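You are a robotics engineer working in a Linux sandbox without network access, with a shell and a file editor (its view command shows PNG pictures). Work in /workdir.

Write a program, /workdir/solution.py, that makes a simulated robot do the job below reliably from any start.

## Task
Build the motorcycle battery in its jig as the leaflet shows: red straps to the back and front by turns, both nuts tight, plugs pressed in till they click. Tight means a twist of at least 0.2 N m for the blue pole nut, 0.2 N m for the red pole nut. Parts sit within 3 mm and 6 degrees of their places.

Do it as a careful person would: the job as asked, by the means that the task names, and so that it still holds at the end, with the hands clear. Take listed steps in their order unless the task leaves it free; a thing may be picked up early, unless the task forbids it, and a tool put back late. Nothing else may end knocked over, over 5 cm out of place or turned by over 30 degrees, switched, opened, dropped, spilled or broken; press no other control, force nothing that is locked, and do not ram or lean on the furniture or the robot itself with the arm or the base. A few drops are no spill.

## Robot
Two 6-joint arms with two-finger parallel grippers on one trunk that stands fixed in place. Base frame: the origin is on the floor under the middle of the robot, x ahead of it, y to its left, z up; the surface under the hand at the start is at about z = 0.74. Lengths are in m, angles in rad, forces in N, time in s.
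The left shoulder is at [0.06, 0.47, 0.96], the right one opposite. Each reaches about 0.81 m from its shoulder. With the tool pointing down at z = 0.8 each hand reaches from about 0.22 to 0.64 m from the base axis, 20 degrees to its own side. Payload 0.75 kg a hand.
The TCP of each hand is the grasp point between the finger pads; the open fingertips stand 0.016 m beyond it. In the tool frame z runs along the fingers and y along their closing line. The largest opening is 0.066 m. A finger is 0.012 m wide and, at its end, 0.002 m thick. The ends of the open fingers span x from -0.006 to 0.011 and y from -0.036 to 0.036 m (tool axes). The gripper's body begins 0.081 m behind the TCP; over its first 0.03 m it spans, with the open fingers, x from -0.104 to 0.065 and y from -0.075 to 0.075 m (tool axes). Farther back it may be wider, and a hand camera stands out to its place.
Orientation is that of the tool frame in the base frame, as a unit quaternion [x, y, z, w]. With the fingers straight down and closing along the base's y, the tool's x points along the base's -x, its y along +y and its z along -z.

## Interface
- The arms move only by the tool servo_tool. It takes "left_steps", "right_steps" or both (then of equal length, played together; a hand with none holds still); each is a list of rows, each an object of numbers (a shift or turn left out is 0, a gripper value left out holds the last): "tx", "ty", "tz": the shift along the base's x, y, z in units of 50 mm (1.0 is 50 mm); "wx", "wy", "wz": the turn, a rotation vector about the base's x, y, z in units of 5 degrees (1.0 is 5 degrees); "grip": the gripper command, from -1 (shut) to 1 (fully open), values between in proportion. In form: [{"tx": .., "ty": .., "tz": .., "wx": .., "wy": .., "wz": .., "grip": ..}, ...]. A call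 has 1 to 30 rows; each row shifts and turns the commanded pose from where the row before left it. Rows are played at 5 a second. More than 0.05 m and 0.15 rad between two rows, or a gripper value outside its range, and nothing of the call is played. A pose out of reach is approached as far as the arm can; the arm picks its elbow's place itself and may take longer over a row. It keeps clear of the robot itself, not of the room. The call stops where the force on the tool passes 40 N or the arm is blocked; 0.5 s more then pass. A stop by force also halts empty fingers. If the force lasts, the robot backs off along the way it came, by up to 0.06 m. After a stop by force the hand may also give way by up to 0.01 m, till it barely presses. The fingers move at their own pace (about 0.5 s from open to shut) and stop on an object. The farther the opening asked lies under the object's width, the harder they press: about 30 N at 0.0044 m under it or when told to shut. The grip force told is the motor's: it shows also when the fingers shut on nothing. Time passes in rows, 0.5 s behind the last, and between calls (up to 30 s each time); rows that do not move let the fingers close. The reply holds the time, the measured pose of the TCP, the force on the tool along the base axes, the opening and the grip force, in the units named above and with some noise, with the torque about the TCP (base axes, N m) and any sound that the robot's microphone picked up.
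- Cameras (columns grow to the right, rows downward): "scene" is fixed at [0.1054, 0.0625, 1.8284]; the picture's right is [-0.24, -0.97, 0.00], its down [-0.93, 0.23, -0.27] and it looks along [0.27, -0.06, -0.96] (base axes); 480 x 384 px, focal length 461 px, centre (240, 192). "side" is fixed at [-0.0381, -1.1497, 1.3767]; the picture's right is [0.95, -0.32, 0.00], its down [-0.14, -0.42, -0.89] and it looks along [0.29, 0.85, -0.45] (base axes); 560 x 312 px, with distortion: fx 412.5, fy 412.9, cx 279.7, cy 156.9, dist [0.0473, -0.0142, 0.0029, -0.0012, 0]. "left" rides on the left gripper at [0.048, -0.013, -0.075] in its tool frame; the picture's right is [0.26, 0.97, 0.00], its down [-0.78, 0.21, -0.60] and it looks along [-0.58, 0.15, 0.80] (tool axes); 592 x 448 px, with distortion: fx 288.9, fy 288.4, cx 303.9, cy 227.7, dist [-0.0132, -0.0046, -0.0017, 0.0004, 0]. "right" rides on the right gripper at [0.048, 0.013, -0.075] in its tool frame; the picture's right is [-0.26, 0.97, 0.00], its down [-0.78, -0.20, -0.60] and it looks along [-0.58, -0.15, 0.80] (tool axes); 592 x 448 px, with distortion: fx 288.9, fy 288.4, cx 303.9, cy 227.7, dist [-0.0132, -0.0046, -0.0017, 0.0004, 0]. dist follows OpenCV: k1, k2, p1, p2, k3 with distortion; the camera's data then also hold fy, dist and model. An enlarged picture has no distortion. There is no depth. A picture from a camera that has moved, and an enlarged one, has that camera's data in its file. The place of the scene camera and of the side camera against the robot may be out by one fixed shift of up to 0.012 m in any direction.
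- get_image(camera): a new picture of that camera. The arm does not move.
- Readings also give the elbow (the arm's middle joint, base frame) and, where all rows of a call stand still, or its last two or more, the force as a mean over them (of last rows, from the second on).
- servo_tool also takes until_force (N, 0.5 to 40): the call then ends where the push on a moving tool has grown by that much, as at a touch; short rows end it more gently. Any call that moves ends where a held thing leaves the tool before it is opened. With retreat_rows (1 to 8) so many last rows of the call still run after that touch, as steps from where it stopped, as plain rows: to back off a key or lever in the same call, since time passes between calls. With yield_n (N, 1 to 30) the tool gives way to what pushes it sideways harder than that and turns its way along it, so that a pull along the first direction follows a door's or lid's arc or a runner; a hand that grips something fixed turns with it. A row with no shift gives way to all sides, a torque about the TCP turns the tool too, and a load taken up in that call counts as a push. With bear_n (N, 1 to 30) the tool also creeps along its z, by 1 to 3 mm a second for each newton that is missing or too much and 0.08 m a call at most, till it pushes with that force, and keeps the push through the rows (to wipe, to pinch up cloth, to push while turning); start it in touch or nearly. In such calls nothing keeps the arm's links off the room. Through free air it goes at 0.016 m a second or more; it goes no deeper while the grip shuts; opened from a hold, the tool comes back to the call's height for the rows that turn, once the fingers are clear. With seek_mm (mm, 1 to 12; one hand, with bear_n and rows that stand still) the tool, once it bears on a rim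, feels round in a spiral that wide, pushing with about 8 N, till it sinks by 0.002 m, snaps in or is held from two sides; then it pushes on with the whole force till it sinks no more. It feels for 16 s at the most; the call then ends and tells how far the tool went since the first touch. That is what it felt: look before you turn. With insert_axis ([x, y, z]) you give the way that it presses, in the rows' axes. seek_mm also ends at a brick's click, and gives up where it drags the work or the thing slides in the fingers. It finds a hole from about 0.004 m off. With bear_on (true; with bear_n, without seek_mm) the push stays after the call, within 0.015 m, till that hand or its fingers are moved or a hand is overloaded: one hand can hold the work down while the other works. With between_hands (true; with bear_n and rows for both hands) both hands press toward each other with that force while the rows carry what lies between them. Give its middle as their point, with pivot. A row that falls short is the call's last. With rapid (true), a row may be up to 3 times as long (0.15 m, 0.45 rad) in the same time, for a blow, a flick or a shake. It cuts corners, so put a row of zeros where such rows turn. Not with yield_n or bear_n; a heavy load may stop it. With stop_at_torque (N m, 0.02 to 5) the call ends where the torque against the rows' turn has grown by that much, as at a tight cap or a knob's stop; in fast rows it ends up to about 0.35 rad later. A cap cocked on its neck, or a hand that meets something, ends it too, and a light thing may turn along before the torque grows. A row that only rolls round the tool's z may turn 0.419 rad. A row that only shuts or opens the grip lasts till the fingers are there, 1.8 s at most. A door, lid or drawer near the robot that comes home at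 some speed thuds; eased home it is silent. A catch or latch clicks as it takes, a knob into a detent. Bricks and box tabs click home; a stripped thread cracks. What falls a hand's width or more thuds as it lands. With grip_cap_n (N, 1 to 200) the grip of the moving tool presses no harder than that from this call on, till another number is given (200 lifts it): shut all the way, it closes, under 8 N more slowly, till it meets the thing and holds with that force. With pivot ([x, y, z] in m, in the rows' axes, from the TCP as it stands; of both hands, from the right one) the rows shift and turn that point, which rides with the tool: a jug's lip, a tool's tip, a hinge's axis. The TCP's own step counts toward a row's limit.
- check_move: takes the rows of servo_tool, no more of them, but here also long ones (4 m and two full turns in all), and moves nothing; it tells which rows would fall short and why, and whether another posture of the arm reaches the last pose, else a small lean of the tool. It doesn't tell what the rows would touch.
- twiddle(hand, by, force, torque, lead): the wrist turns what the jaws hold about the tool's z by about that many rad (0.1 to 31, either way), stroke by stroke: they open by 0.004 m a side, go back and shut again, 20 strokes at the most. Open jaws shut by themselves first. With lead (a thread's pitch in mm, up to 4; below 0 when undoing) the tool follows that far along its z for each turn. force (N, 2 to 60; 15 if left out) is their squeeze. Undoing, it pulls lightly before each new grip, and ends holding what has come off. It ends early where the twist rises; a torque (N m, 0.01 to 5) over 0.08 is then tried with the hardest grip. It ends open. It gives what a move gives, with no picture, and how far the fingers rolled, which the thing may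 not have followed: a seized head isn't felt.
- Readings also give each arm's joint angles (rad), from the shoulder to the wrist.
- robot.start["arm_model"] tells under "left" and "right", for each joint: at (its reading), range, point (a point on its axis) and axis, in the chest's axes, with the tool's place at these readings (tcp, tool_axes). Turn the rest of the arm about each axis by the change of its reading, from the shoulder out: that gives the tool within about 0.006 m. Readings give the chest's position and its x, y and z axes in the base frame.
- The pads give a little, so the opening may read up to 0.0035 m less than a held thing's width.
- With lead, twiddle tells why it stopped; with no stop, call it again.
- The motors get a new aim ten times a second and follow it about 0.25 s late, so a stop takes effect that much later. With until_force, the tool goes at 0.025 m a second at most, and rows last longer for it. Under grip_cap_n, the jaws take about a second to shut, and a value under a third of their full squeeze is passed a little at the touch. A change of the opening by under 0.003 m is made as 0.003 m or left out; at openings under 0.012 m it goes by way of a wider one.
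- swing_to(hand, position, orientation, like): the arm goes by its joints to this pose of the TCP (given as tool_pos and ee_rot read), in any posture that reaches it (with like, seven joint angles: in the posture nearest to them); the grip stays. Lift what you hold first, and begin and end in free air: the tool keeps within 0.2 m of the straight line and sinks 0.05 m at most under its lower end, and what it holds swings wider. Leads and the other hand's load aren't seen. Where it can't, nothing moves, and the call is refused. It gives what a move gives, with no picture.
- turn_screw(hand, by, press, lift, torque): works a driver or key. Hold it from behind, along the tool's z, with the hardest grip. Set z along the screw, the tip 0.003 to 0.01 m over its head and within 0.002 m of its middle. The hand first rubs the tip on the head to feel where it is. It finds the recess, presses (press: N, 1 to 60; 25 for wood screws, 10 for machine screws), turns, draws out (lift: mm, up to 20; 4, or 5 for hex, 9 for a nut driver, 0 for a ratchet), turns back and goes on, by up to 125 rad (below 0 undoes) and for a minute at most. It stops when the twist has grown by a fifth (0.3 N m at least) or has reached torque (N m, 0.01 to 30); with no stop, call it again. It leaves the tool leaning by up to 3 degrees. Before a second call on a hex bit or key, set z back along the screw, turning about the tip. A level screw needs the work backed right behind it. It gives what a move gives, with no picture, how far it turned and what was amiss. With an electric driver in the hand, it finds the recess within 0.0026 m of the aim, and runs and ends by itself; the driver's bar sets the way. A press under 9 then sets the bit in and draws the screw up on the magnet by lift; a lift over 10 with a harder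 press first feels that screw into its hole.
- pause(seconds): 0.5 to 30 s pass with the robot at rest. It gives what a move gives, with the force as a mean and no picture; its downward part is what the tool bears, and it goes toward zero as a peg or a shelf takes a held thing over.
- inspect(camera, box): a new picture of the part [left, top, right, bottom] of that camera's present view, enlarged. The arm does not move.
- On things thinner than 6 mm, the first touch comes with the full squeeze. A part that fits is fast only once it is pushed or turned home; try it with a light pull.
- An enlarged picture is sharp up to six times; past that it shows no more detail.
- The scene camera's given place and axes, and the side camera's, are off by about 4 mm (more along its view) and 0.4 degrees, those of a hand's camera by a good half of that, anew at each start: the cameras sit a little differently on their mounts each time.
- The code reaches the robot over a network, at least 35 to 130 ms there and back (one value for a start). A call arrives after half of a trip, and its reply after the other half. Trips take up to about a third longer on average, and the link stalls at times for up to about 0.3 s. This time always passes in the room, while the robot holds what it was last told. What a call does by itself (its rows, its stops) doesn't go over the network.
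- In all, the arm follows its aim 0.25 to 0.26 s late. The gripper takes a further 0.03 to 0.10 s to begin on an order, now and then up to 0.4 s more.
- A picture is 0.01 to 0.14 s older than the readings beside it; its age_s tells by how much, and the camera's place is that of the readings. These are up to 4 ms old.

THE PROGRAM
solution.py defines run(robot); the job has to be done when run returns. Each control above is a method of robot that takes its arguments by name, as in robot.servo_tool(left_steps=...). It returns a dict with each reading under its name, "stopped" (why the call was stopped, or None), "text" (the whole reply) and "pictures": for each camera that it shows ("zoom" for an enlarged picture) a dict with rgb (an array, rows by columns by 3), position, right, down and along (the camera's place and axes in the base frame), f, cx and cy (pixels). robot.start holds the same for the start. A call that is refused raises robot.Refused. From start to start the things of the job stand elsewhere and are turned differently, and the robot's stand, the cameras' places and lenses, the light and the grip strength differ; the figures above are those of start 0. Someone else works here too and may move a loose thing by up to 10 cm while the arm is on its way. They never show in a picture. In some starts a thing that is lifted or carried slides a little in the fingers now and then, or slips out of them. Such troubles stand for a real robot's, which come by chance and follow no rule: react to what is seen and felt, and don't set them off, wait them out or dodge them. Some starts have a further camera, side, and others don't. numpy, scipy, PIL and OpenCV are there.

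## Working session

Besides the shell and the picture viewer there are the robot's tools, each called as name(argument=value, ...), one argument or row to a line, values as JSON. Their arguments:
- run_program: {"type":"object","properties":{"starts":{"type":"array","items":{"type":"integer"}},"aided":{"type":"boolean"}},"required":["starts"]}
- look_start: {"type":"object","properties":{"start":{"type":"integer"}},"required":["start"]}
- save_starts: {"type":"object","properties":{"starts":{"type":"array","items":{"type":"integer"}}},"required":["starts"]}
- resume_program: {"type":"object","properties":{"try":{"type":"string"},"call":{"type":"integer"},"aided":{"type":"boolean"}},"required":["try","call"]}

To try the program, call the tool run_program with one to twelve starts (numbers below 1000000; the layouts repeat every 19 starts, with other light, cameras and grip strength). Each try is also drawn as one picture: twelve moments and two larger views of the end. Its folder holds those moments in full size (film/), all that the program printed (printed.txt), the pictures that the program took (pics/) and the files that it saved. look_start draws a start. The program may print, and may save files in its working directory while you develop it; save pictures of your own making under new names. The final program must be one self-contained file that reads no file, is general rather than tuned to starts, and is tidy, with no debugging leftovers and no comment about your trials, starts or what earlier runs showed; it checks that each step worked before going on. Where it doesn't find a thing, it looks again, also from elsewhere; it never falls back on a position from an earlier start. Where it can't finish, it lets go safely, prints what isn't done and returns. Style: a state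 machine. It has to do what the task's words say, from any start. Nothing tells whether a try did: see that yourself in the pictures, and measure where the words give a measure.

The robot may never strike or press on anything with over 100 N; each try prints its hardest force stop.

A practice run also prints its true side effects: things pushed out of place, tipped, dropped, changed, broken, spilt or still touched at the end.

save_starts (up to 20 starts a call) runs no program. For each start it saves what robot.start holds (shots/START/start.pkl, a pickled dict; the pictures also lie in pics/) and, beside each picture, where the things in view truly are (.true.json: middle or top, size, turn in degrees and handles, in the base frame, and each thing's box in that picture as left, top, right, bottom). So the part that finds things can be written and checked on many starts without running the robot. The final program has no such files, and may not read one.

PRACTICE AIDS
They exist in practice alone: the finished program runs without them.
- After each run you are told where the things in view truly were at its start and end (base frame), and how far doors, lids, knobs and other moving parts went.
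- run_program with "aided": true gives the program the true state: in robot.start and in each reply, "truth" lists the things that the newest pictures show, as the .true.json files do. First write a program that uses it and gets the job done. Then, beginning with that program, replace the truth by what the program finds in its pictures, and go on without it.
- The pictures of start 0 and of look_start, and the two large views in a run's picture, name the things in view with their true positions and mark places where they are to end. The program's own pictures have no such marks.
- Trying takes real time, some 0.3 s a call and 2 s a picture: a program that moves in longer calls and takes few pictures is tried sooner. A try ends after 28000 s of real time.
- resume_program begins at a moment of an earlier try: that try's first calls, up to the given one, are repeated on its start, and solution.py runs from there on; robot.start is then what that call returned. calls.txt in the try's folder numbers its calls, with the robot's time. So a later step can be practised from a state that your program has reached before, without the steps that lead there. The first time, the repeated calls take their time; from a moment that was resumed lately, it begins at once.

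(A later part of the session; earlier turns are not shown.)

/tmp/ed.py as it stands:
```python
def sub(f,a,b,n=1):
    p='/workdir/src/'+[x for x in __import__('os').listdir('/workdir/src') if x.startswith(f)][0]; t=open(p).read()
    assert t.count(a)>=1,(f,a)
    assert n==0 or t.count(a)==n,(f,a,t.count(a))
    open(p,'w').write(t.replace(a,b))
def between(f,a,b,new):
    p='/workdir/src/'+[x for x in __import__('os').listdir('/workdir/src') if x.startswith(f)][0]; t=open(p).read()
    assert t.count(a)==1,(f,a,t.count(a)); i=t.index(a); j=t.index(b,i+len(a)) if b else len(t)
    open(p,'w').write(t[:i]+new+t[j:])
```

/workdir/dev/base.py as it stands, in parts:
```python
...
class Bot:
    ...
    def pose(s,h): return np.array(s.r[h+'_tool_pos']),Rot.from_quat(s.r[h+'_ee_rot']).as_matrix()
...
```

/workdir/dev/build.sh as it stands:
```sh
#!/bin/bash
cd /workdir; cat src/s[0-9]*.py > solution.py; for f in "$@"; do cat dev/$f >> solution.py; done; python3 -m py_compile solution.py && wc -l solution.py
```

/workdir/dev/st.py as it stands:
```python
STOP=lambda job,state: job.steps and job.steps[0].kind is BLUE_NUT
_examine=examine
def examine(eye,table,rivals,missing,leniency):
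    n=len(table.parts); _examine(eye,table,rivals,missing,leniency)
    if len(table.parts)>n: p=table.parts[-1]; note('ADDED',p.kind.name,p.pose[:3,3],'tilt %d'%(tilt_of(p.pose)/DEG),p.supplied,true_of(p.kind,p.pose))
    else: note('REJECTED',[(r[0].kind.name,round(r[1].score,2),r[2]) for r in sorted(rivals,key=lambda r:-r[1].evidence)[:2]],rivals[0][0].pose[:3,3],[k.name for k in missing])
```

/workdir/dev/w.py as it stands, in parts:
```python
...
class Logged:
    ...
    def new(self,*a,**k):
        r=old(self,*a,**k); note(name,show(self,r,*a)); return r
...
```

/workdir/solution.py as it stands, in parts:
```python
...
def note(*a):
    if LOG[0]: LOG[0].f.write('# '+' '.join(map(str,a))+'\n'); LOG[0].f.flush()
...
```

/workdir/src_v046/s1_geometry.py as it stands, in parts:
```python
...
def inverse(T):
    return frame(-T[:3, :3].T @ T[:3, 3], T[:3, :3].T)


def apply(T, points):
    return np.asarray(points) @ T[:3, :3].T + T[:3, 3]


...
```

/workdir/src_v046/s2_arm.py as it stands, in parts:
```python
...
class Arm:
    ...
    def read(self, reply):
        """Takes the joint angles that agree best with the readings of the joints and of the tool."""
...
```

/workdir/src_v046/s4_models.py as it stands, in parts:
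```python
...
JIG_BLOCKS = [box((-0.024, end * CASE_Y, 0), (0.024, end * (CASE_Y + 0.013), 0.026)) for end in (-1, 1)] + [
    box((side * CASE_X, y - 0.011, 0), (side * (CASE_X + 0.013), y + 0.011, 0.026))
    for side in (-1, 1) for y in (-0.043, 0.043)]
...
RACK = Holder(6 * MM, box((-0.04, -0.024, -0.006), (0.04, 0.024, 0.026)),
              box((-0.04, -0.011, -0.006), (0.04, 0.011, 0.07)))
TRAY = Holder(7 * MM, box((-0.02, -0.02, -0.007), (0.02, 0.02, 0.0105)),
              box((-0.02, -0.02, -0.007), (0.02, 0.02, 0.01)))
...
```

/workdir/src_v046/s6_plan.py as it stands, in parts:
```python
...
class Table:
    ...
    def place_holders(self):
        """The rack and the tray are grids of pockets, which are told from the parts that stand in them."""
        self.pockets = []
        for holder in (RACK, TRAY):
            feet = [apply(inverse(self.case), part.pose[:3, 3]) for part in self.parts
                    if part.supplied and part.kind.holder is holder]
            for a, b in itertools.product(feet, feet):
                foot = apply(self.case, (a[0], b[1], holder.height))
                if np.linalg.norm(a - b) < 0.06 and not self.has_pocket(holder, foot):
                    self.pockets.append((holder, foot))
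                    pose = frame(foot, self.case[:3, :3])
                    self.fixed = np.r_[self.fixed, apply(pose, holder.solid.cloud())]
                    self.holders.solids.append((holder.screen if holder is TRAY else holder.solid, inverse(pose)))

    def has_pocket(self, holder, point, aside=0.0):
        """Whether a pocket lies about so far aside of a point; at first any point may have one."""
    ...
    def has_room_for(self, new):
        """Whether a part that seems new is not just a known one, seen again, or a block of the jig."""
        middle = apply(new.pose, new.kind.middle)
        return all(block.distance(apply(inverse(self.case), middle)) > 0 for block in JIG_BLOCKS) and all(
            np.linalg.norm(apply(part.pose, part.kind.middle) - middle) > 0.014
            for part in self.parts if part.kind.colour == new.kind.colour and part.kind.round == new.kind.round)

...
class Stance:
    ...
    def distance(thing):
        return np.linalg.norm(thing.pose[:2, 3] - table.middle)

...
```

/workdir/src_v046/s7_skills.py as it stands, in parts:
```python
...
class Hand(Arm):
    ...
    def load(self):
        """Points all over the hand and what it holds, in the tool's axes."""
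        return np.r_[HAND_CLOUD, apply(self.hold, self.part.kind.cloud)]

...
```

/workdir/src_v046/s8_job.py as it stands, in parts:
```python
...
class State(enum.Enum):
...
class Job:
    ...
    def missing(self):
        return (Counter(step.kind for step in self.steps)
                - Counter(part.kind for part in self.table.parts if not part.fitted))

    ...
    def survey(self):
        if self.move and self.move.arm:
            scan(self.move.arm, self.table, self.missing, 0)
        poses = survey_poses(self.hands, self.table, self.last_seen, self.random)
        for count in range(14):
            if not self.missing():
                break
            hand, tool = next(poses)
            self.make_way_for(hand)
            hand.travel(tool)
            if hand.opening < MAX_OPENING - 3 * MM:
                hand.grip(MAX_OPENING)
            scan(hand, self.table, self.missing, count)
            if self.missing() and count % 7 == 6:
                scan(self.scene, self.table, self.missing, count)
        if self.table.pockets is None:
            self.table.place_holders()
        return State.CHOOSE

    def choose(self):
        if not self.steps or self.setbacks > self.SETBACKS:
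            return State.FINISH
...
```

run_program(
  starts=[109],
  aided=true,
)

```text
start 109: the program ran to its end; ended at 2201 s after 1264 calls; force stops 0; side effects: none; picture: runs/047_start109/film.png
truly, at the start (base frame, m): minus end group middle [0.49, 0.402, 0.816], turned -90.0 degrees; small plate group middle [0.49, 0.51, 0.8], turned -90.0 degrees; small plate group middle [0.49, 0.33, 0.8], turned -90.0 degrees; small plate group middle [0.49, 0.438, 0.8], turned -90.0 degrees; small plate group middle [0.49, 0.366, 0.8], turned -90.0 degrees; plus end group middle [0.49, 0.474, 0.816], turned 90.0 degrees; small battery cover middle [0.604, -0.181, 0.758], turned 179.0 degrees; post seal middle [0.405, 0.036, 0.744], turned 22.0 degrees; terminal bush middle [0.609, -0.325, 0.744], turned 76.0 degrees; post seal middle [0.468, -0.318, 0.744], turned -81.0 degrees; terminal bush middle [0.403, 0.216, 0.744], turned -83.0 degrees; blue pole nut middle [0.343, -0.045, 0.747], turned -100.0 degrees; red pole nut middle [0.444, -0.031, 0.747], turned -111.0 degrees; filler plug middle [0.394, -0.213, 0.759], turned -90.0 degrees; filler plug middle [0.43, -0.213, 0.759], turned -90.0 degrees; filler plug middle [0.466, -0.213, 0.759], turned -90.0 degrees
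truly, at the end (base frame, m): minus end group middle [0.509, 0.197, 0.822], turned -90.0 degrees; small plate group middle [0.509, 0.128, 0.806], turned 91.0 degrees; small plate group middle [0.509, 0.151, 0.806], turned -90.0 degrees; small plate group middle [0.51, 0.173, 0.806], turned 90.0 degrees; small plate group middle [0.511, 0.105, 0.806], turned -90.0 degrees; plus end group middle [0.511, 0.081, 0.822], turned 90.0 degrees; small battery cover middle [0.51, 0.139, 0.86], turned -89.0 degrees; post seal middle [0.49, 0.197, 0.87], turned -66.0 degrees; terminal bush middle [0.609, -0.325, 0.744], turned 76.0 degrees; post seal middle [0.492, 0.082, 0.87], turned -122.0 degrees; terminal bush middle [0.49, 0.196, 0.878], turned -67.0 degrees; blue pole nut middle [0.343, -0.045, 0.747], turned -100.0 degrees; red pole nut middle [0.447, -0.026, 0.747], turned -117.0 degrees; filler plug middle [0.394, -0.213, 0.759], turned -90.0 degrees; filler plug middle [0.345, 0.145, 0.749], turned 106.0 degrees; filler plug middle [0.371, 0.091, 0.749], turned -132.0 degrees
  ! 623 right hand out of reach, approached as far as the arm can: row 5 (row 5: joint 2 at its end (1 is at the shoulder); short by 0.02 m and 0.0 rad)
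  ! 629 right hand out of reach, approached as far as the arm can: row 1 (row 1: joint 2 at its end (1 is at the shoulder); short by 0.021 m and 0.105 rad)
  ! 632 right hand out of reach, approached as far as the arm can: row 1 (row 1: joint 2 at its end (1 is at the shoulder); short by 0.004 m and 0.052 rad)
  ! 633 right hand out of reach, approached as far as the arm can: row 3 (row 3: joint 2 at its end (1 is at the shoulder); short by 0.006 m and 0.122 rad) st
  ! 634 right hand out of reach, approached as far as the arm can: row 3 (row 3: joint 2 at its end (1 is at the shoulder); short by 0.007 m and 0.122 rad)
  ! 888 right hand out of reach, approached as far as the arm can: row 2 (row 2: joint 2 at its end (1 is at the shoulder); short by 0.004 m and 0.07 rad) sto
Not done: bush on the plus post, blue nut on the minus post, red nut on the plus post, plug in cell 6, plug in cell 5, plug in cell 4, plug in cell 3, plug in cell 2, plug in cell 1
{'FIND_FIXTURES': 1, 'CALIBRATE': 1, 'SURVEY': 7, 'CHOOSE': 21, 'PICK': 18, 'FIT': 13, 'CHECK': 11, 'SET_DOWN': 5, 'BLOCKED': 1, 'LOST': 1, 'FINISH': 1} 2145 s
```

```bash
cd /workdir && cp solution_v046.py solution.py; grep '^#' runs/047_start109/log.txt | grep 'ADDED\|REJECTED\|SETBACK\|missing\|== .* SURVEY\|# move\|raised' | sed 's/  */ /g; s/^# //' | cut -c1-210 | awk '!/REJECTED/ || /bush/ && /0\.6[0-2][0-9]* -0\.3[0-3]/' | head -130
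```

```text
== 58 SURVEY minus end group in cell 1 77s cpu 6 138MB
ADDED red nut [ 0.4465 -0.0323 0.7394] tilt 0 False true [0.444, -0.031, 0.747] tilt 0 off [ 3. -1. -0.]
ADDED cover [ 0.605 -0.1827 0.7384] tilt 0 False true [0.604, -0.181, 0.758] tilt 0 off [ 1. -2. -2.]
ADDED seal [0.4082 0.0348 0.7393] tilt 0 False true [0.405, 0.036, 0.744] tilt 0 off [ 3. -1. -1.]
ADDED bush [0.4072 0.2141 0.7402] tilt 0 False true [0.403, 0.216, 0.744] tilt 0 off [ 4. -2. 1.]
ADDED seal [ 0.4683 -0.3233 0.7397] tilt 0 False true [0.468, -0.318, 0.744] tilt 0 off [ 0. -5. -0.]
ADDED blue nut [ 0.3455 -0.048 0.7407] tilt 0 False true [0.343, -0.045, 0.747] tilt 0 off [ 2. -3. 1.]
ADDED plug [ 0.4675 -0.2177 0.7467] tilt 0 True true [0.466, -0.213, 0.759] tilt 0 off [ 1. -5. -0.]
ADDED plug [ 0.431 -0.2517 0.7467] tilt 0 True true [0.43, -0.213, 0.759] tilt 0 off [ 1. -39. -0.]
ADDED plug [ 0.3948 -0.2515 0.7467] tilt 0 True true [0.394, -0.213, 0.759] tilt 0 off [ 1. -38. -0.]
ADDED plug [ 0.3952 -0.2174 0.7468] tilt 0 True true [0.394, -0.213, 0.759] tilt 0 off [ 1. -4. -0.]
ADDED plug [ 0.4314 -0.2178 0.7467] tilt 0 True true [0.43, -0.213, 0.759] tilt 0 off [ 1. -5. -0.]
ADDED plate group [0.4977 0.4352 0.7462] tilt 0 True true [0.49, 0.438, 0.8] tilt 0 off [ 8. -3. 0.]
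ADDED plate group [0.4978 0.5075 0.7457] tilt 0 True true [0.49, 0.51, 0.8] tilt 0 off [ 8. -3. -0.]
ADDED plus end group [0.4972 0.4713 0.746 ] tilt 0 True true [0.49, 0.474, 0.816] tilt 0 off [ 7. -3. 0.]
ADDED bush [ 0.611 -0.329 0.7401] tilt 0 False true [0.609, -0.325, 0.744] tilt 0 off [ 2. -4. 1.]
ADDED minus end group [0.4976 0.3983 0.7462] tilt 0 True true [0.49, 0.402, 0.816] tilt 0 off [ 8. -4. 1.]
ADDED plate group [0.4965 0.3263 0.746 ] tilt 0 True true [0.49, 0.33, 0.8] tilt 0 off [ 6. -4. -0.]
ADDED plate group [0.4969 0.362 0.7461] tilt 0 True true [0.49, 0.366, 0.8] tilt 0 off [ 7. -4. 0.]
ADDED plug [ 0.6092 -0.3256 0.7464] tilt 7 True true [0.466, -0.213, 0.759] tilt 0 off [ 145. -112. -1.]
missing {}
move left lean 5 cost 0.3 True tilt 0 [0.4976 0.3983 0.7462] [0.5136 0.1939 0.7503]
move left lean 14 cost 0.7 True tilt 0 [0.4965 0.3263 0.746 ] [0.5133 0.1479 0.7504]
move left lean 20 cost 1.4 True tilt 0 [0.4969 0.362 0.7461] [0.513 0.1019 0.7504]
move left lean 10 cost 0.5 True tilt 0 [0.4977 0.4352 0.7462] [0.5134 0.1709 0.7503]
move left lean 20 cost 1.0 True tilt 0 [0.4978 0.5075 0.7457] [0.5131 0.1249 0.7504]
move left lean 25 cost 1.8 True tilt 0 [0.4972 0.4713 0.746 ] [0.5128 0.0789 0.7504]
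move right lean 14 cost 17.6 False tilt 0 [ 0.605 -0.1827 0.7384] [ 0.56 -0.132 0.74 ]
move left lean 50 cost 12.1 False tilt 0 [ 0.5603 -0.1316 0.74 ] [0.392 0.324 0.74 ]
move left lean 14 cost 0.7 True tilt 0 [0.3935 0.3239 0.74 ] [0.5133 0.1364 0.8409]
move left lean 5 cost 0.7 True tilt 0 [0.4082 0.0348 0.7393] [0.4947 0.1941 0.8649]
move right lean 40 cost 3.8 True tilt 0 [ 0.4683 -0.3233 0.7397] [0.4939 0.0791 0.8649]
move left lean 5 cost 0.5 True tilt 0 [0.4072 0.2141 0.7402] [0.4947 0.1941 0.8729]
SETBACK no way to move the part
== 411 SURVEY bush on the plus post 479s cpu 78 225MB
REJECTED [('plug', np.float64(0.82), 5), ('plug', np.float64(0.73), 5)] [ 0.6048 -0.3231 0.7556] ['bush']
ADDED bush [ 0.4337 -0.215 0.7748] tilt 2 False true [0.609, -0.325, 0.744] tilt 0 off [-175. 110. 35.]
missing {}
move right lean 40 cost 3.5 True tilt 2 [ 0.4337 -0.215 0.7748] [0.4939 0.0791 0.8729]
SETBACK the part does not go in
raised Blocked()
SETBACK the hand did not get there
move left lean 14 cost 0.9 True tilt 0 [0.372 0.112 0.74 ] [0.4939 0.0791 0.8729]
SETBACK the part is not where it was
== 643 SURVEY bush on the plus post 760s cpu 100 253MB
REJECTED [('bush', np.float64(0.82), 5), ('plug', np.float64(0.75), 5)] [ 0.6018 -0.3256 0.755 ] ['bush']
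ADDED bush [ 0.4679 -0.2161 0.7709] tilt 0 False true [0.609, -0.325, 0.744] tilt 0 off [-141. 109. 31.]
missing {}
move right lean 40 cost 3.6 True tilt 0 [ 0.4679 -0.2161 0.7709] [0.4939 0.0791 0.8729]
SETBACK the part does not go in
move left lean 14 cost 0.9 True tilt 0 [0.3667 0.0953 0.74 ] [0.4939 0.0791 0.8729]
SETBACK the part is not where it was
== 898 SURVEY bush on the plus post 1261s cpu 221 262MB
REJECTED [('bush', np.float64(0.78), 5), ('bush', np.float64(0.77), 5)] [ 0.6008 -0.3274 0.7573] ['bush']
REJECTED [('plug', np.float64(0.66), 5), ('plug', np.float64(0.66), 5)] [ 0.6051 -0.3212 0.7557] ['bush']
REJECTED [('plug', np.float64(0.66), 5), ('bush', np.float64(0.54), 5)] [ 0.6042 -0.3174 0.7557] ['bush']
missing {'bush': 1}
SETBACK no such part is in sight
== 992 SURVEY bush on the plus post 1591s cpu 413 262MB
REJECTED [('bush', np.float64(0.77), 2), ('plug', np.float64(0.77), 5)] [ 0.6025 -0.3249 0.7573] ['bush', 'plug']
ADDED plug [ 0.5089 -0.2693 0.7488] tilt 89 False true [0.394, -0.213, 0.759] tilt 0 off [106. -48. -10.]
ADDED plug [0.3849 0.0821 0.7488] tilt 89 False true [0.371, 0.091, 0.749] tilt 90 off [ 5. -1. -0.]
ADDED plug [ 0.6005 -0.3341 0.747 ] tilt 0 True true [0.394, -0.213, 0.759] tilt 0 off [ 207. -121. -0.]
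ADDED plug [ 0.3966 -0.2482 0.7468] tilt 0 True true [0.394, -0.213, 0.759] tilt 0 off [ 3. -35. -0.]
ADDED plug [ 0.3968 -0.2142 0.7468] tilt 0 True true [0.394, -0.213, 0.759] tilt 0 off [ 3. -1. -0.]
ADDED plug [ 0.4325 -0.2487 0.7468] tilt 0 True true [0.394, -0.213, 0.759] tilt 0 off [ 39. -36. -0.]
ADDED bush [ 0.611 -0.3246 0.7574] tilt 0 False true [0.609, -0.325, 0.744] tilt 0 off [ 2. 0. 18.]
missing {}
move right lean 40 cost 4.3 True tilt 0 [ 0.611 -0.3246 0.7574] [0.4939 0.0791 0.8729]
SETBACK the part is not where it was
== 1038 SURVEY bush on the plus post 1722s cpu 482 262MB
REJECTED [('bush', np.float64(0.63), 2), ('plug', np.float64(0.72), 5)] [ 0.6001 -0.3235 0.7552] ['bush']
ADDED bush [ 0.4298 -0.2478 0.7711] tilt 0 False true [0.609, -0.325, 0.744] tilt 0 off [-179. 77. 32.]
missing {}
move right lean 40 cost 3.6 True tilt 0 [ 0.4298 -0.2478 0.7711] [0.4939 0.0791 0.8729]
raised Lost()
SETBACK the part slipped from the fingers over its seat
SETBACK the part is not at its seat
== 1218 SURVEY bush on the plus post 2003s cpu 520 262MB
REJECTED [('bush', np.float64(0.76), 2), ('plug', np.float64(0.71), 5)] [ 0.6084 -0.3288 0.7448] ['bush']
ADDED bush [ 0.6111 -0.3246 0.7574] tilt 0 False true [0.609, -0.325, 0.744] tilt 0 off [ 2. 0. 18.]
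missing {}
```

```bash
cd /workdir && python3 - <<'E'
exec(open('dev/ed.py').read())
sub('s6','''        """The rack and the tray are grids of pockets, which are told from the parts that stand in them."""
        self.pockets = []
        for holder in (RACK, TRAY):
            feet = [apply(inverse(self.case), part.pose[:3, 3]) for part in self.parts
                    if part.supplied and part.kind.holder is holder]
''','''        """The rack and the tray are grids of pockets, which are told from the parts that stand in them.

        A part that seems to be in a pocket far from all the others is not, and has to be found anew.
        """
        def has_mate(part):
            return any(other is not part and other.supplied and other.kind.holder is part.kind.holder
                       and np.linalg.norm((other.pose - part.pose)[:3, 3]) < 0.06 for other in self.parts)

        self.parts = [part for part in self.parts if not part.supplied or has_mate(part)]
        self.pockets = []
        for holder in (RACK, TRAY):
            feet = [apply(inverse(self.case), part.pose[:3, 3]) for part in self.parts
                    if part.supplied and part.kind.holder is holder]
''')
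sub('s6','''        """Whether a part that seems new is not just a known one, seen again, or a block of the jig."""
        middle = apply(new.pose, new.kind.middle)
        return all(block.distance(apply(inverse(self.case), middle)) > 0 for block in JIG_BLOCKS) and all(
            np.linalg.norm(apply(part.pose, part.kind.middle) - middle) > 0.014
''','''        """Whether a part that seems new is not a block of the jig, or a known part seen again at another height."""
        middle = apply(new.pose, new.kind.middle)
        return all(block.distance(apply(inverse(self.case), middle)) > 0 for block in JIG_BLOCKS) and all(
            np.linalg.norm((apply(part.pose, part.kind.middle) - middle) * (1, 1, 0.4)) > 0.014
''')
sub('s8','''            self.table.place_holders()
        return State.CHOOSE
''','''            self.table.place_holders()
            if self.missing():
                return State.SURVEY
        return State.CHOOSE
''')
E
sed -i 's/< 0.06 for other in self.parts)/< 0.08 for other in self.parts)/' src/s6_plan.py
sed -i 's/^STOP=.*/STOP=lambda job,state: state is State.CHOOSE/' dev/st.py
python3 - <<'E'
import glob,json
for n in range(19):
    T={}
    for f in glob.glob(f'/workdir/shots/{n}/pics/*.true.json'):
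        d=json.load(open(f)); d=d if isinstance(d,list) else d.get('things',d)
        for t in d:
            if t['name']=='filler plug' and t['centre'][2]<0.755: T[tuple(t['centre'])]=1
    print(n,list(T),end='; ')
E
grep -l "tilt \(8\|9\)[0-9] " runs/04[0-5]*/log.txt | tr '\n' ' '; dev/build.sh w.py st.py
```

```text
0 []; 1 []; 2 []; 3 []; 4 []; 5 []; 6 []; 7 []; 8 []; 9 []; 10 []; 11 []; 12 []; 13 []; 14 []; 15 []; 16 [(0.358, -0.224, 0.749)]; 17 []; 18 []; runs/040_start76/log.txt runs/040_start85/log.txt runs/040_start87/log.txt runs/040_start92/log.txt runs/043_start101/log.txt runs/043_start79/log.txt runs/043_start85/log.txt runs/043_start87/log.txt runs/043_start91/log.txt runs/043_start92/log.txt runs/044_start79/log.txt runs/045_start79/log.txt 2454 solution.py
```

run_program(
  starts=[109,90,52,111,54,110],
  aided=true,
)

```text
start 109: the program ran to its end; ended at 233 s after 117 calls; force stops 0; side effects: none; picture: runs/048_start109/film.png
truly, at the start (base frame, m): minus end group middle [0.49, 0.402, 0.816], turned -90.0 degrees; small plate group middle [0.49, 0.51, 0.8], turned -90.0 degrees; small plate group middle [0.49, 0.33, 0.8], turned -90.0 degrees; small plate group middle [0.49, 0.438, 0.8], turned -90.0 degrees; small plate group middle [0.49, 0.366, 0.8], turned -90.0 degrees; plus end group middle [0.49, 0.474, 0.816], turned 90.0 degrees; small battery cover middle [0.604, -0.181, 0.758], turned 179.0 degrees; post seal middle [0.405, 0.036, 0.744], turned 22.0 degrees; terminal bush middle [0.609, -0.325, 0.744], turned 76.0 degrees; post seal middle [0.468, -0.318, 0.744], turned -81.0 degrees; terminal bush middle [0.403, 0.216, 0.744], turned -83.0 degrees; blue pole nut middle [0.343, -0.045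, 0.747], turned -100.0 degrees; red pole nut middle [0.444, -0.031, 0.747], turned -111.0 degrees; filler plug middle [0.394, -0.213, 0.759], turned -90.0 degrees; filler plug middle [0.43, -0.213, 0.759], turned -90.0 degrees; filler plug middle [0.466, -0.213, 0.759], turned -90.0 degrees
truly, at the end (base frame, m): minus end group middle [0.49, 0.402, 0.816], turned -90.0 degrees; small plate group middle [0.49, 0.51, 0.8], turned -90.0 degrees; small plate group middle [0.49, 0.33, 0.8], turned -90.0 degrees; small plate group middle [0.49, 0.438, 0.8], turned -90.0 degrees; small plate group middle [0.49, 0.366, 0.8], turned -90.0 degrees; plus end group middle [0.49, 0.474, 0.816], turned 90.0 degrees; small battery cover middle [0.604, -0.181, 0.758], turned 179.0 degrees; post seal middle [0.405, 0.036, 0.744], turned 22.0 degrees; terminal bush middle [0.609, -0.325, 0.744], turned 76.0 degrees; post seal middle [0.468, -0.318, 0.744], turned -81.0 degrees; terminal bush middle [0.403, 0.216, 0.744], turned -83.0 degrees; blue pole nut middle [0.343, -0.045, 0.747], turned -100.0 degrees; red pole nut middle [0.444, -0.031, 0.747], turned -111.0 degrees; filler plug middle [0.394, -0.213, 0.759], turned -90.0 degrees; filler plug middle [0.43, -0.213, 0.759], turned -90.0 degrees; filler plug middle [0.466, -0.213, 0.759], turned -90.0 degrees
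{'FIND_FIXTURES': 1, 'CALIBRATE': 1, 'SURVEY': 1} 256 s

start 90: the program ran to its end; ended at 258 s after 124 calls; force stops 0; side effects: none; picture: runs/048_start90/film.png
truly, at the start (base frame, m): minus end group middle [0.49, 0.402, 0.816], turned -90.0 degrees; small plate group middle [0.49, 0.51, 0.8], turned -90.0 degrees; small plate group middle [0.49, 0.33, 0.8], turned -90.0 degrees; small plate group middle [0.49, 0.438, 0.8], turned -90.0 degrees; small plate group middle [0.49, 0.366, 0.8], turned -90.0 degrees; plus end group middle [0.49, 0.474, 0.816], turned 90.0 degrees; small battery cover middle [0.604, -0.181, 0.758], turned 179.0 degrees; post seal middle [0.405, 0.036, 0.744], turned 22.0 degrees; terminal bush middle [0.609, -0.325, 0.744], turned 76.0 degrees; post seal middle [0.468, -0.318, 0.744], turned -81.0 degrees; terminal bush middle [0.403, 0.216, 0.744], turned -83.0 degrees; blue pole nut middle [0.343, -0.045, 0.747], turned -100.0 degrees; red pole nut middle [0.444, -0.031, 0.747], turned -111.0 degrees; filler plug middle [0.394, -0.213, 0.759], turned -90.0 degrees; filler plug middle [0.43, -0.213, 0.759], turned -90.0 degrees; filler plug middle [0.466, -0.213, 0.759], turned -90.0 degrees
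truly, at the end (base frame, m): minus end group middle [0.49, 0.402, 0.816], turned -90.0 degrees; small plate group middle [0.49, 0.51, 0.8], turned -90.0 degrees; small plate group middle [0.49, 0.33, 0.8], turned -90.0 degrees; small plate group middle [0.49, 0.438, 0.8], turned -90.0 degrees; small plate group middle [0.49, 0.366, 0.8], turned -90.0 degrees; plus end group middle [0.49, 0.474, 0.816], turned 90.0 degrees; small battery cover middle [0.604, -0.181, 0.758], turned 179.0 degrees; post seal middle [0.405, 0.036, 0.744], turned 22.0 degrees; terminal bush middle [0.609, -0.325, 0.744], turned 76.0 degrees; post seal middle [0.468, -0.318, 0.744], turned -81.0 degrees; terminal bush middle [0.403, 0.216, 0.744], turned -83.0 degrees; blue pole nut middle [0.343, -0.045, 0.747], turned -100.0 degrees; red pole nut middle [0.444, -0.031, 0.747], turned -111.0 degrees; filler plug middle [0.394, -0.213, 0.759], turned -90.0 degrees; filler plug middle [0.43, -0.213, 0.759], turned -90.0 degrees; filler plug middle [0.466, -0.213, 0.759], turned -90.0 degrees
{'FIND_FIXTURES': 1, 'CALIBRATE': 1, 'SURVEY': 1} 299 s

start 52: the program ran to its end; ended at 433 s after 182 calls; force stops 0; side effects: none; picture: runs/048_start52/film.png
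truly, at the start (base frame, m): minus end group middle [0.49, 0.402, 0.816], turned -90.0 degrees; small plate group middle [0.49, 0.51, 0.8], turned -90.0 degrees; small plate group middle [0.49, 0.33, 0.8], turned -90.0 degrees; small plate group middle [0.49, 0.438, 0.8], turned -90.0 degrees; small plate group middle [0.49, 0.366, 0.8], turned -90.0 degrees; plus end group middle [0.49, 0.474, 0.816], turned 90.0 degrees; small battery cover middle [0.604, -0.181, 0.758], turned 179.0 degrees; post seal middle [0.405, 0.036, 0.744], turned 22.0 degrees; terminal bush middle [0.609, -0.325, 0.744], turned 76.0 degrees; post seal middle [0.468, -0.318, 0.744], turned -81.0 degrees; terminal bush middle [0.403, 0.216, 0.744], turned -83.0 degrees; blue pole nut middle [0.343, -0.045, 0.747], turned -100.0 degrees; red pole nut middle [0.444, -0.031, 0.747], turned -111.0 degrees; filler plug middle [0.394, -0.213, 0.759], turned -90.0 degrees; filler plug middle [0.43, -0.213, 0.759], turned -90.0 degrees; filler plug middle [0.466, -0.213, 0.759], turned -90.0 degrees
truly, at the end (base frame, m): minus end group middle [0.49, 0.402, 0.816], turned -90.0 degrees; small plate group middle [0.49, 0.51, 0.8], turned -90.0 degrees; small plate group middle [0.49, 0.33, 0.8], turned -90.0 degrees; small plate group middle [0.49, 0.438, 0.8], turned -90.0 degrees; small plate group middle [0.49, 0.366, 0.8], turned -90.0 degrees; plus end group middle [0.49, 0.474, 0.816], turned 90.0 degrees; small battery cover middle [0.604, -0.181, 0.758], turned 179.0 degrees; post seal middle [0.405, 0.036, 0.744], turned 22.0 degrees; terminal bush middle [0.609, -0.325, 0.744], turned 76.0 degrees; post seal middle [0.468, -0.318, 0.744], turned -81.0 degrees; terminal bush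 middle [0.403, 0.216, 0.744], turned -83.0 degrees; blue pole nut middle [0.343, -0.045, 0.747], turned -100.0 degrees; red pole nut middle [0.444, -0.031, 0.747], turned -111.0 degrees; filler plug middle [0.394, -0.213, 0.759], turned -90.0 degrees; filler plug middle [0.43, -0.213, 0.759], turned -90.0 degrees; filler plug middle [0.466, -0.213, 0.759], turned -90.0 degrees
{'FIND_FIXTURES': 1, 'CALIBRATE': 1, 'SURVEY': 2} 560 s

start 111: the program ran to its end; ended at 243 s after 122 calls; force stops 0; side effects: none; picture: runs/048_start111/film.png
truly, at the start (base frame, m): minus end group middle [0.49, 0.302, 0.816], turned -90.0 degrees; small plate group middle [0.49, 0.41, 0.8], turned -90.0 degrees; small plate group middle [0.49, 0.23, 0.8], turned -90.0 degrees; small plate group middle [0.49, 0.338, 0.8], turned -90.0 degrees; small plate group middle [0.49, 0.266, 0.8], turned -90.0 degrees; plus end group middle [0.49, 0.374, 0.816], turned 90.0 degrees; small battery cover middle [0.621, -0.268, 0.758], turned -39.0 degrees; post seal middle [0.329, -0.329, 0.744], turned 55.0 degrees; terminal bush middle [0.316, -0.223, 0.744], turned 68.0 degrees; post seal middle [0.626, -0.423, 0.744], turned 2.0 degrees; terminal bush middle [0.627, -0.054, 0.744], turned -59.0 degrees; blue pole nut middle [0.463, -0.185, 0.747], turned -40.0 degrees; red pole nut middle [0.536, -0.143, 0.747], turned -82.0 degrees; filler plug middle [0.394, -0.313, 0.759], turned -90.0 degrees; filler plug middle [0.43, -0.313, 0.759], turned -90.0 degrees; filler plug middle [0.358, -0.224, 0.749], turned 12.0 degrees
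truly, at the end (base frame, m): minus end group middle [0.49, 0.302, 0.816], turned -90.0 degrees; small plate group middle [0.49, 0.41, 0.8], turned -90.0 degrees; small plate group middle [0.49, 0.23, 0.8], turned -90.0 degrees; small plate group middle [0.49, 0.338, 0.8], turned -90.0 degrees; small plate group middle [0.49, 0.266, 0.8], turned -90.0 degrees; plus end group middle [0.49, 0.374, 0.816], turned 90.0 degrees; small battery cover middle [0.621, -0.268, 0.758], turned -39.0 degrees; post seal middle [0.329, -0.329, 0.744], turned 55.0 degrees; terminal bush middle [0.316, -0.223, 0.744], turned 68.0 degrees; post seal middle [0.626, -0.423, 0.744], turned 2.0 degrees; terminal bush middle [0.627, -0.054, 0.744], turned -59.0 degrees; blue pole nut middle [0.463, -0.185, 0.747], turned -40.0 degrees; red pole nut middle [0.536, -0.143, 0.747], turned -82.0 degrees; filler plug middle [0.394, -0.313, 0.759], turned -90.0 degrees; filler plug middle [0.43, -0.313, 0.759], turned -90.0 degrees; filler plug middle [0.358, -0.224, 0.749], turned 12.0 degrees
{'FIND_FIXTURES': 1, 'CALIBRATE': 1, 'SURVEY': 1} 284 s

start 54: the program ran to its end; ended at 240 s after 119 calls; force stops 0; side effects: none; picture: runs/048_start54/film.png
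truly, at the start (base frame, m): minus end group middle [0.49, 0.302, 0.816], turned -90.0 degrees; small plate group middle [0.49, 0.41, 0.8], turned -90.0 degrees; small plate group middle [0.49, 0.23, 0.8], turned -90.0 degrees; small plate group middle [0.49, 0.338, 0.8], turned -90.0 degrees; small plate group middle [0.49, 0.266, 0.8], turned -90.0 degrees; plus end group middle [0.49, 0.374, 0.816], turned 90.0 degrees; small battery cover middle [0.621, -0.268, 0.758], turned -39.0 degrees; post seal middle [0.329, -0.329, 0.744], turned 55.0 degrees; terminal bush middle [0.316, -0.223, 0.744], turned 68.0 degrees; post seal middle [0.626, -0.423, 0.744], turned 2.0 degrees; terminal bush middle [0.627, -0.054, 0.744], turned -59.0 degrees; blue pole nut middle [0.463, -0.184, 0.747], turned -40.0 degrees; red pole nut middle [0.536, -0.143, 0.747], turned -82.0 degrees; filler plug middle [0.394, -0.313, 0.759], turned -90.0 degrees; filler plug middle [0.43, -0.313, 0.759], turned -90.0 degrees; filler plug middle [0.358, -0.224, 0.749], turned 12.0 degrees
truly, at the end (base frame, m): minus end group middle [0.49, 0.302, 0.816], turned -90.0 degrees; small plate group middle [0.49, 0.41, 0.8], turned -90.0 degrees; small plate group middle [0.49, 0.23, 0.8], turned -90.0 degrees; small plate group middle [0.49, 0.338, 0.8], turned -90.0 degrees; small plate group middle [0.49, 0.266, 0.8], turned -90.0 degrees; plus end group middle [0.49, 0.374, 0.816], turned 90.0 degrees; small battery cover middle [0.621, -0.268, 0.758], turned -39.0 degrees; post seal middle [0.329, -0.329, 0.744], turned 55.0 degrees; terminal bush middle [0.316, -0.223, 0.744], turned 68.0 degrees; post seal middle [0.626, -0.423, 0.744], turned 2.0 degrees; terminal bush middle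 [0.627, -0.054, 0.744], turned -59.0 degrees; blue pole nut middle [0.463, -0.184, 0.747], turned -40.0 degrees; red pole nut middle [0.536, -0.143, 0.747], turned -82.0 degrees; filler plug middle [0.394, -0.313, 0.759], turned -90.0 degrees; filler plug middle [0.43, -0.313, 0.759], turned -90.0 degrees; filler plug middle [0.358, -0.224, 0.749], turned 12.0 degrees
{'FIND_FIXTURES': 1, 'CALIBRATE': 1, 'SURVEY': 1} 290 s

start 110: the program ran to its end; ended at 208 s after 104 calls; force stops 0; side effects: none; picture: runs/048_start110/film.png
truly, at the start (base frame, m): minus end group middle [0.39, 0.202, 0.816], turned -90.0 degrees; small plate group middle [0.39, 0.31, 0.8], turned -90.0 degrees; small plate group middle [0.39, 0.13, 0.8], turned -90.0 degrees; small plate group middle [0.39, 0.238, 0.8], turned -90.0 degrees; small plate group middle [0.39, 0.166, 0.8], turned -90.0 degrees; plus end group middle [0.39, 0.274, 0.816], turned 90.0 degrees; small battery cover middle [0.473, -0.251, 0.758], turned 52.0 degrees; post seal middle [0.227, -0.182, 0.744], turned 164.0 degrees; terminal bush middle [0.676, -0.345, 0.744], turned 126.0 degrees; post seal middle [0.611, -0.371, 0.744], turned 140.0 degrees; terminal bush middle [0.286, -0.198, 0.744], turned -169.0 degrees; blue pole nut middle [0.362, -0.22, 0.747], turned -62.0 degrees; red pole nut middle [0.297, -0.289, 0.747], turned -64.0 degrees; filler plug middle [0.294, -0.413, 0.759], turned -90.0 degrees; filler plug middle [0.33, -0.413, 0.759], turned -90.0 degrees; filler plug middle [0.366, -0.413, 0.759], turned -90.0 degrees
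truly, at the end (base frame, m): minus end group middle [0.39, 0.202, 0.816], turned -90.0 degrees; small plate group middle [0.39, 0.31, 0.8], turned -90.0 degrees; small plate group middle [0.39, 0.13, 0.8], turned -90.0 degrees; small plate group middle [0.39, 0.238, 0.8], turned -90.0 degrees; small plate group middle [0.39, 0.166, 0.8], turned -90.0 degrees; plus end group middle [0.39, 0.274, 0.816], turned 90.0 degrees; small battery cover middle [0.473, -0.251, 0.758], turned 52.0 degrees; post seal middle [0.227, -0.182, 0.744], turned 164.0 degrees; terminal bush middle [0.676, -0.345, 0.744], turned 126.0 degrees; post seal middle [0.611, -0.371, 0.744], turned 140.0 degrees; terminal bush middle [0.286, -0.198, 0.744], turned -169.0 degrees; blue pole nut middle [0.362, -0.22, 0.747], turned -62.0 degrees; red pole nut middle [0.297, -0.289, 0.747], turned -64.0 degrees; filler plug middle [0.294, -0.413, 0.759], turned -90.0 degrees; filler plug middle [0.33, -0.413, 0.759], turned -90.0 degrees; filler plug middle [0.366, -0.413, 0.759], turned -90.0 degrees
{'FIND_FIXTURES': 1, 'CALIBRATE': 1, 'SURVEY': 1} 224 s
```

```bash
cd /workdir && cp solution_v046.py solution.py; for s in 109 90 52 111 54 110; do echo "--- $s"; grep '^#' runs/048_start$s/log.txt | grep 'ADDED\|missing\|== .* SURVEY' | grep -v 'group\|nut\|seal\|cover' | sed 's/  */ /g; s/^# //; s/true \[.*//' | cut -c1-100; done; echo; grep '^#' runs/048_start52/log.txt | grep 'REJECTED\|== \|missing' | sed 's/np.float64//g; s/  */ /g; s/^# //' | cut -c1-150 | tail -40
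```

```text
--- 109
ADDED bush [0.4072 0.2139 0.7403] tilt 0 False 
ADDED plug [ 0.4669 -0.2176 0.7467] tilt 0 True 
ADDED plug [ 0.3943 -0.2515 0.7467] tilt 0 True 
ADDED plug [ 0.3945 -0.2173 0.7468] tilt 0 True 
ADDED plug [ 0.4304 -0.2518 0.7467] tilt 0 True 
ADDED plug [ 0.4305 -0.2176 0.7467] tilt 0 True 
ADDED bush [ 0.6107 -0.3287 0.7401] tilt 0 False 
ADDED plug [ 0.5087 -0.2711 0.7486] tilt 89 False 
missing {}
--- 90
ADDED bush [0.4014 0.2264 0.7402] tilt 0 False 
ADDED plug [ 0.464 -0.2047 0.7467] tilt 0 True 
ADDED plug [ 0.3916 -0.2387 0.7467] tilt 0 True 
ADDED plug [ 0.3917 -0.2046 0.7467] tilt 0 True 
ADDED plug [ 0.4277 -0.2048 0.7467] tilt 0 True 
ADDED plug [ 0.4275 -0.2389 0.7467] tilt 0 True 
ADDED bush [ 0.6073 -0.3172 0.7398] tilt 0 False 
ADDED plug [ 0.5048 -0.2578 0.7486] tilt 89 False 
missing {}
--- 52
ADDED bush [0.4052 0.2214 0.7402] tilt 0 False 
ADDED plug [ 0.4715 -0.2098 0.7424] tilt 0 True 
ADDED plug [ 0.4353 -0.2101 0.742 ] tilt 0 True 
ADDED plug [ 0.4352 -0.2443 0.7425] tilt 0 True 
ADDED plug [ 0.399 -0.2445 0.7422] tilt 0 True 
ADDED plug [ 0.3988 -0.2103 0.7422] tilt 1 True 
ADDED bush [ 0.6171 -0.3188 0.7396] tilt 0 False 
missing {'plug': 1}
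ADDED plug [ 0.5113 -0.2605 0.7486] tilt 90 False 
missing {}
--- 111
ADDED plug [ 0.4654 -0.345 0.7466] tilt 0 True 
ADDED plug [ 0.3933 -0.3452 0.7466] tilt 0 True 
ADDED bush [ 0.3151 -0.2208 0.7399] tilt 0 False 
ADDED plug [ 0.3932 -0.3112 0.7466] tilt 0 True 
ADDED plug [ 0.4291 -0.3112 0.7467] tilt 0 True 
ADDED plug [ 0.4291 -0.3454 0.7466] tilt 0 True 
ADDED bush [ 0.6259 -0.05 0.7401] tilt 0 False 
ADDED plug [ 0.3689 -0.218 0.7485] tilt 89 False 
missing {}
--- 54
ADDED plug [ 0.4693 -0.3354 0.7468] tilt 0 True 
ADDED plug [ 0.3972 -0.3043 0.7469] tilt 0 True 
ADDED bush [ 0.3185 -0.2143 0.7401] tilt 0 False 
ADDED plug [ 0.3972 -0.3385 0.7469] tilt 0 True 
ADDED plug [ 0.433 -0.3042 0.7469] tilt 0 True 
ADDED bush [ 0.6279 -0.0441 0.7402] tilt 0 False 
ADDED plug [ 0.433 -0.3384 0.7469] tilt 0 True 
ADDED plug [ 0.3716 -0.2111 0.7488] tilt 89 False 
missing {}
--- 110
ADDED bush [ 0.2844 -0.1967 0.7399] tilt 0 False 
ADDED plug [ 0.2941 -0.4457 0.7468] tilt 0 True 
ADDED plug [ 0.3662 -0.4109 0.7469] tilt 0 True 
ADDED plug [ 0.3664 -0.445 0.7469] tilt 0 True 
ADDED plug [ 0.2941 -0.4114 0.7469] tilt 0 True 
ADDED plug [ 0.3302 -0.4111 0.7469] tilt 0 True 
ADDED plug [ 0.3304 -0.4453 0.7469] tilt 0 True 
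ADDED bush [ 0.676 -0.3414 0.7399] tilt 0 False 
missing {}

REJECTED [('plug', (0.36), 0)] [0.5663 0.2123 0.747 ] ['plug']
REJECTED [('bush', (0.51), 5), ('plug', (0.5), 5)] [0.4572 0.4678 0.8852] ['plug']
REJECTED [('plug', (0.51), 5), ('plug', (0.53), 5)] [0.4581 0.4498 0.8444] ['plug']
REJECTED [('plug', (0.54), 5), ('plug', (0.5), 2)] [0.4406 0.4861 0.8399] ['plug']
REJECTED [('plug', (0.5), 5), ('plug', (0.45), 5)] [0.4529 0.4925 0.8399] ['plug']
REJECTED [('bush', (0.35), 5), ('bush', (0.35), 5)] [ 0.3421 -0.0374 0.7413] ['plug']
REJECTED [('plug', (0.38), 5), ('plug', (0.33), 5)] [ 0.3486 -0.0469 0.7569] ['plug']
REJECTED [('bush', (0.45), 5), ('plug', (0.36), 5)] [ 0.3031 -0.4461 0.7522] ['plug']
REJECTED [('plug', (0.58), 5), ('plug', (0.45), 5)] [ 0.5007 -0.2476 0.74 ] ['plug']
REJECTED [('bush', (0.42), 5), ('bush', (0.42), 5)] [ 0.395 -0.4531 0.7497] ['plug']
REJECTED [('plug', (0.48), 2), ('bush', (0.4), 2)] [ 0.3601 -0.4564 0.7485] ['plug']
REJECTED [('plug', (0.44), 5), ('bush', (0.42), 2)] [0.4557 0.4109 0.8941] ['plug']
REJECTED [('plug', (0.43), 5), ('plug', (0.44), 5)] [0.4441 0.3966 0.8615] ['plug']
REJECTED [('plug', (0.44), 2), ('plug', (0.42), 5)] [0.4394 0.4014 0.853 ] ['plug']
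REJECTED [('bush', (0.47), 2), ('plug', (0.46), 2)] [0.4632 0.3961 0.8944] ['plug']
REJECTED [('plug', (0.62), 5), ('plug', (0.6), 5)] [0.4768 0.405 0.8872] ['plug']
REJECTED [('plug', (0.66), 5), ('bush', (0.61), 5)] [0.4767 0.4775 0.8854] ['plug']
REJECTED [('bush', (0.59), 2), ('bush', (0.57), 5)] [ 0.5041 -0.2603 0.74 ] ['plug']
REJECTED [('plug', (0.95), 5), ('bush', (0.83), 5)] [ 0.6119 -0.3155 0.74 ] ['plug']
REJECTED [('plug', (0.53), 2), ('plug', (0.51), 5)] [0.5169 0.3165 0.8329] ['plug']
REJECTED [('plug', (0.68), 5), ('plug', (0.54), 2)] [0.4779 0.317 0.833 ] ['plug']
REJECTED [('plug', (0.7), 5), ('plug', (0.62), 5)] [0.4913 0.4907 0.8326] ['plug']
missing {'plug': 1}
== 152 SURVEY minus end group in cell 1 422s cpu 94 214MB
REJECTED [('plug', (0.45), 2), ('plug', (0.46), 5)] [0.462 0.3948 0.8943] ['plug']
REJECTED [('plug', (0.42), 5), ('plug', (0.39), 2)] [0.4525 0.3072 0.8414] ['plug']
REJECTED [('plug', (0.52), 2), ('bush', (0.44), 2)] [0.4874 0.3204 0.8414] ['plug']
REJECTED [('plug', (0.49), 5), ('plug', (0.51), 5)] [0.457 0.3482 0.8404] ['plug']
REJECTED [('bush', (0.41), 5), ('bush', (0.35), 5)] [0.5233 0.0351 0.8234] ['plug']
REJECTED [('plug', (0.78), 5), ('plug', (0.68), 5)] [ 0.402 -0.2407 0.7657] ['plug']
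REJECTED [('bush', (0.55), 2), ('bush', (0.45), 5)] [0.5747 0.0909 0.7485] ['plug']
REJECTED [('plug', (0.46), 2), ('bush', (0.44), 2)] [0.4729 0.4159 0.8943] ['plug']
REJECTED [('plug', (0.45), 5), ('plug', (0.45), 5)] [0.4506 0.3879 0.8538] ['plug']
REJECTED [('plug', (0.46), 5), ('bush', (0.43), 2)] [0.4884 0.3663 0.8615] ['plug']
REJECTED [('bush', (0.45), 2), ('plug', (0.44), 5)] [0.4972 0.3524 0.8531] ['plug']
REJECTED [('plug', (0.45), 5), ('bush', (0.43), 5)] [0.4799 0.3861 0.8941] ['plug']
REJECTED [('plug', (0.41), 5), ('plug', (0.39), 5)] [0.5092 0.3136 0.8444] ['plug']
REJECTED [('plug', (0.38), 5), ('plug', (0.37), 2)] [0.4761 0.303 0.8487] ['plug']
REJECTED [('plug', (0.54), 5), ('plug', (0.52), 5)] [0.4865 0.3505 0.8447] ['plug']
missing {}
```

```bash
cd /workdir && dev/build.sh && grep -c "truth\|open(\|pickle\|note(" solution.py; awk 'length>120' solution.py | wc -l; cp solution.py solution_v049.py; rm -rf src_v049; cp -r src src_v049; diff solution_v046.py solution.py
```

```text
2321 solution.py
0
0
1304c1304,1312
<         """The rack and the tray are grids of pockets, which are told from the parts that stand in them."""
---
>         """The rack and the tray are grids of pockets, which are told from the parts that stand in them.
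> 
>         A part that seems to be in a pocket far from all the others is not, and has to be found anew.
>         """
>         def has_mate(part):
>             return any(other is not part and other.supplied and other.kind.holder is part.kind.holder
>                        and np.linalg.norm((other.pose - part.pose)[:3, 3]) < 0.08 for other in self.parts)
> 
>         self.parts = [part for part in self.parts if not part.supplied or has_mate(part)]
1357c1365
<         """Whether a part that seems new is not just a known one, seen again, or a block of the jig."""
---
>         """Whether a part that seems new is not a block of the jig, or a known part seen again at another height."""
1360c1368
<             np.linalg.norm(apply(part.pose, part.kind.middle) - middle) > 0.014
---
>             np.linalg.norm((apply(part.pose, part.kind.middle) - middle) * (1, 1, 0.4)) > 0.014
2074a2083,2084
>             if self.missing():
>                 return State.SURVEY
```

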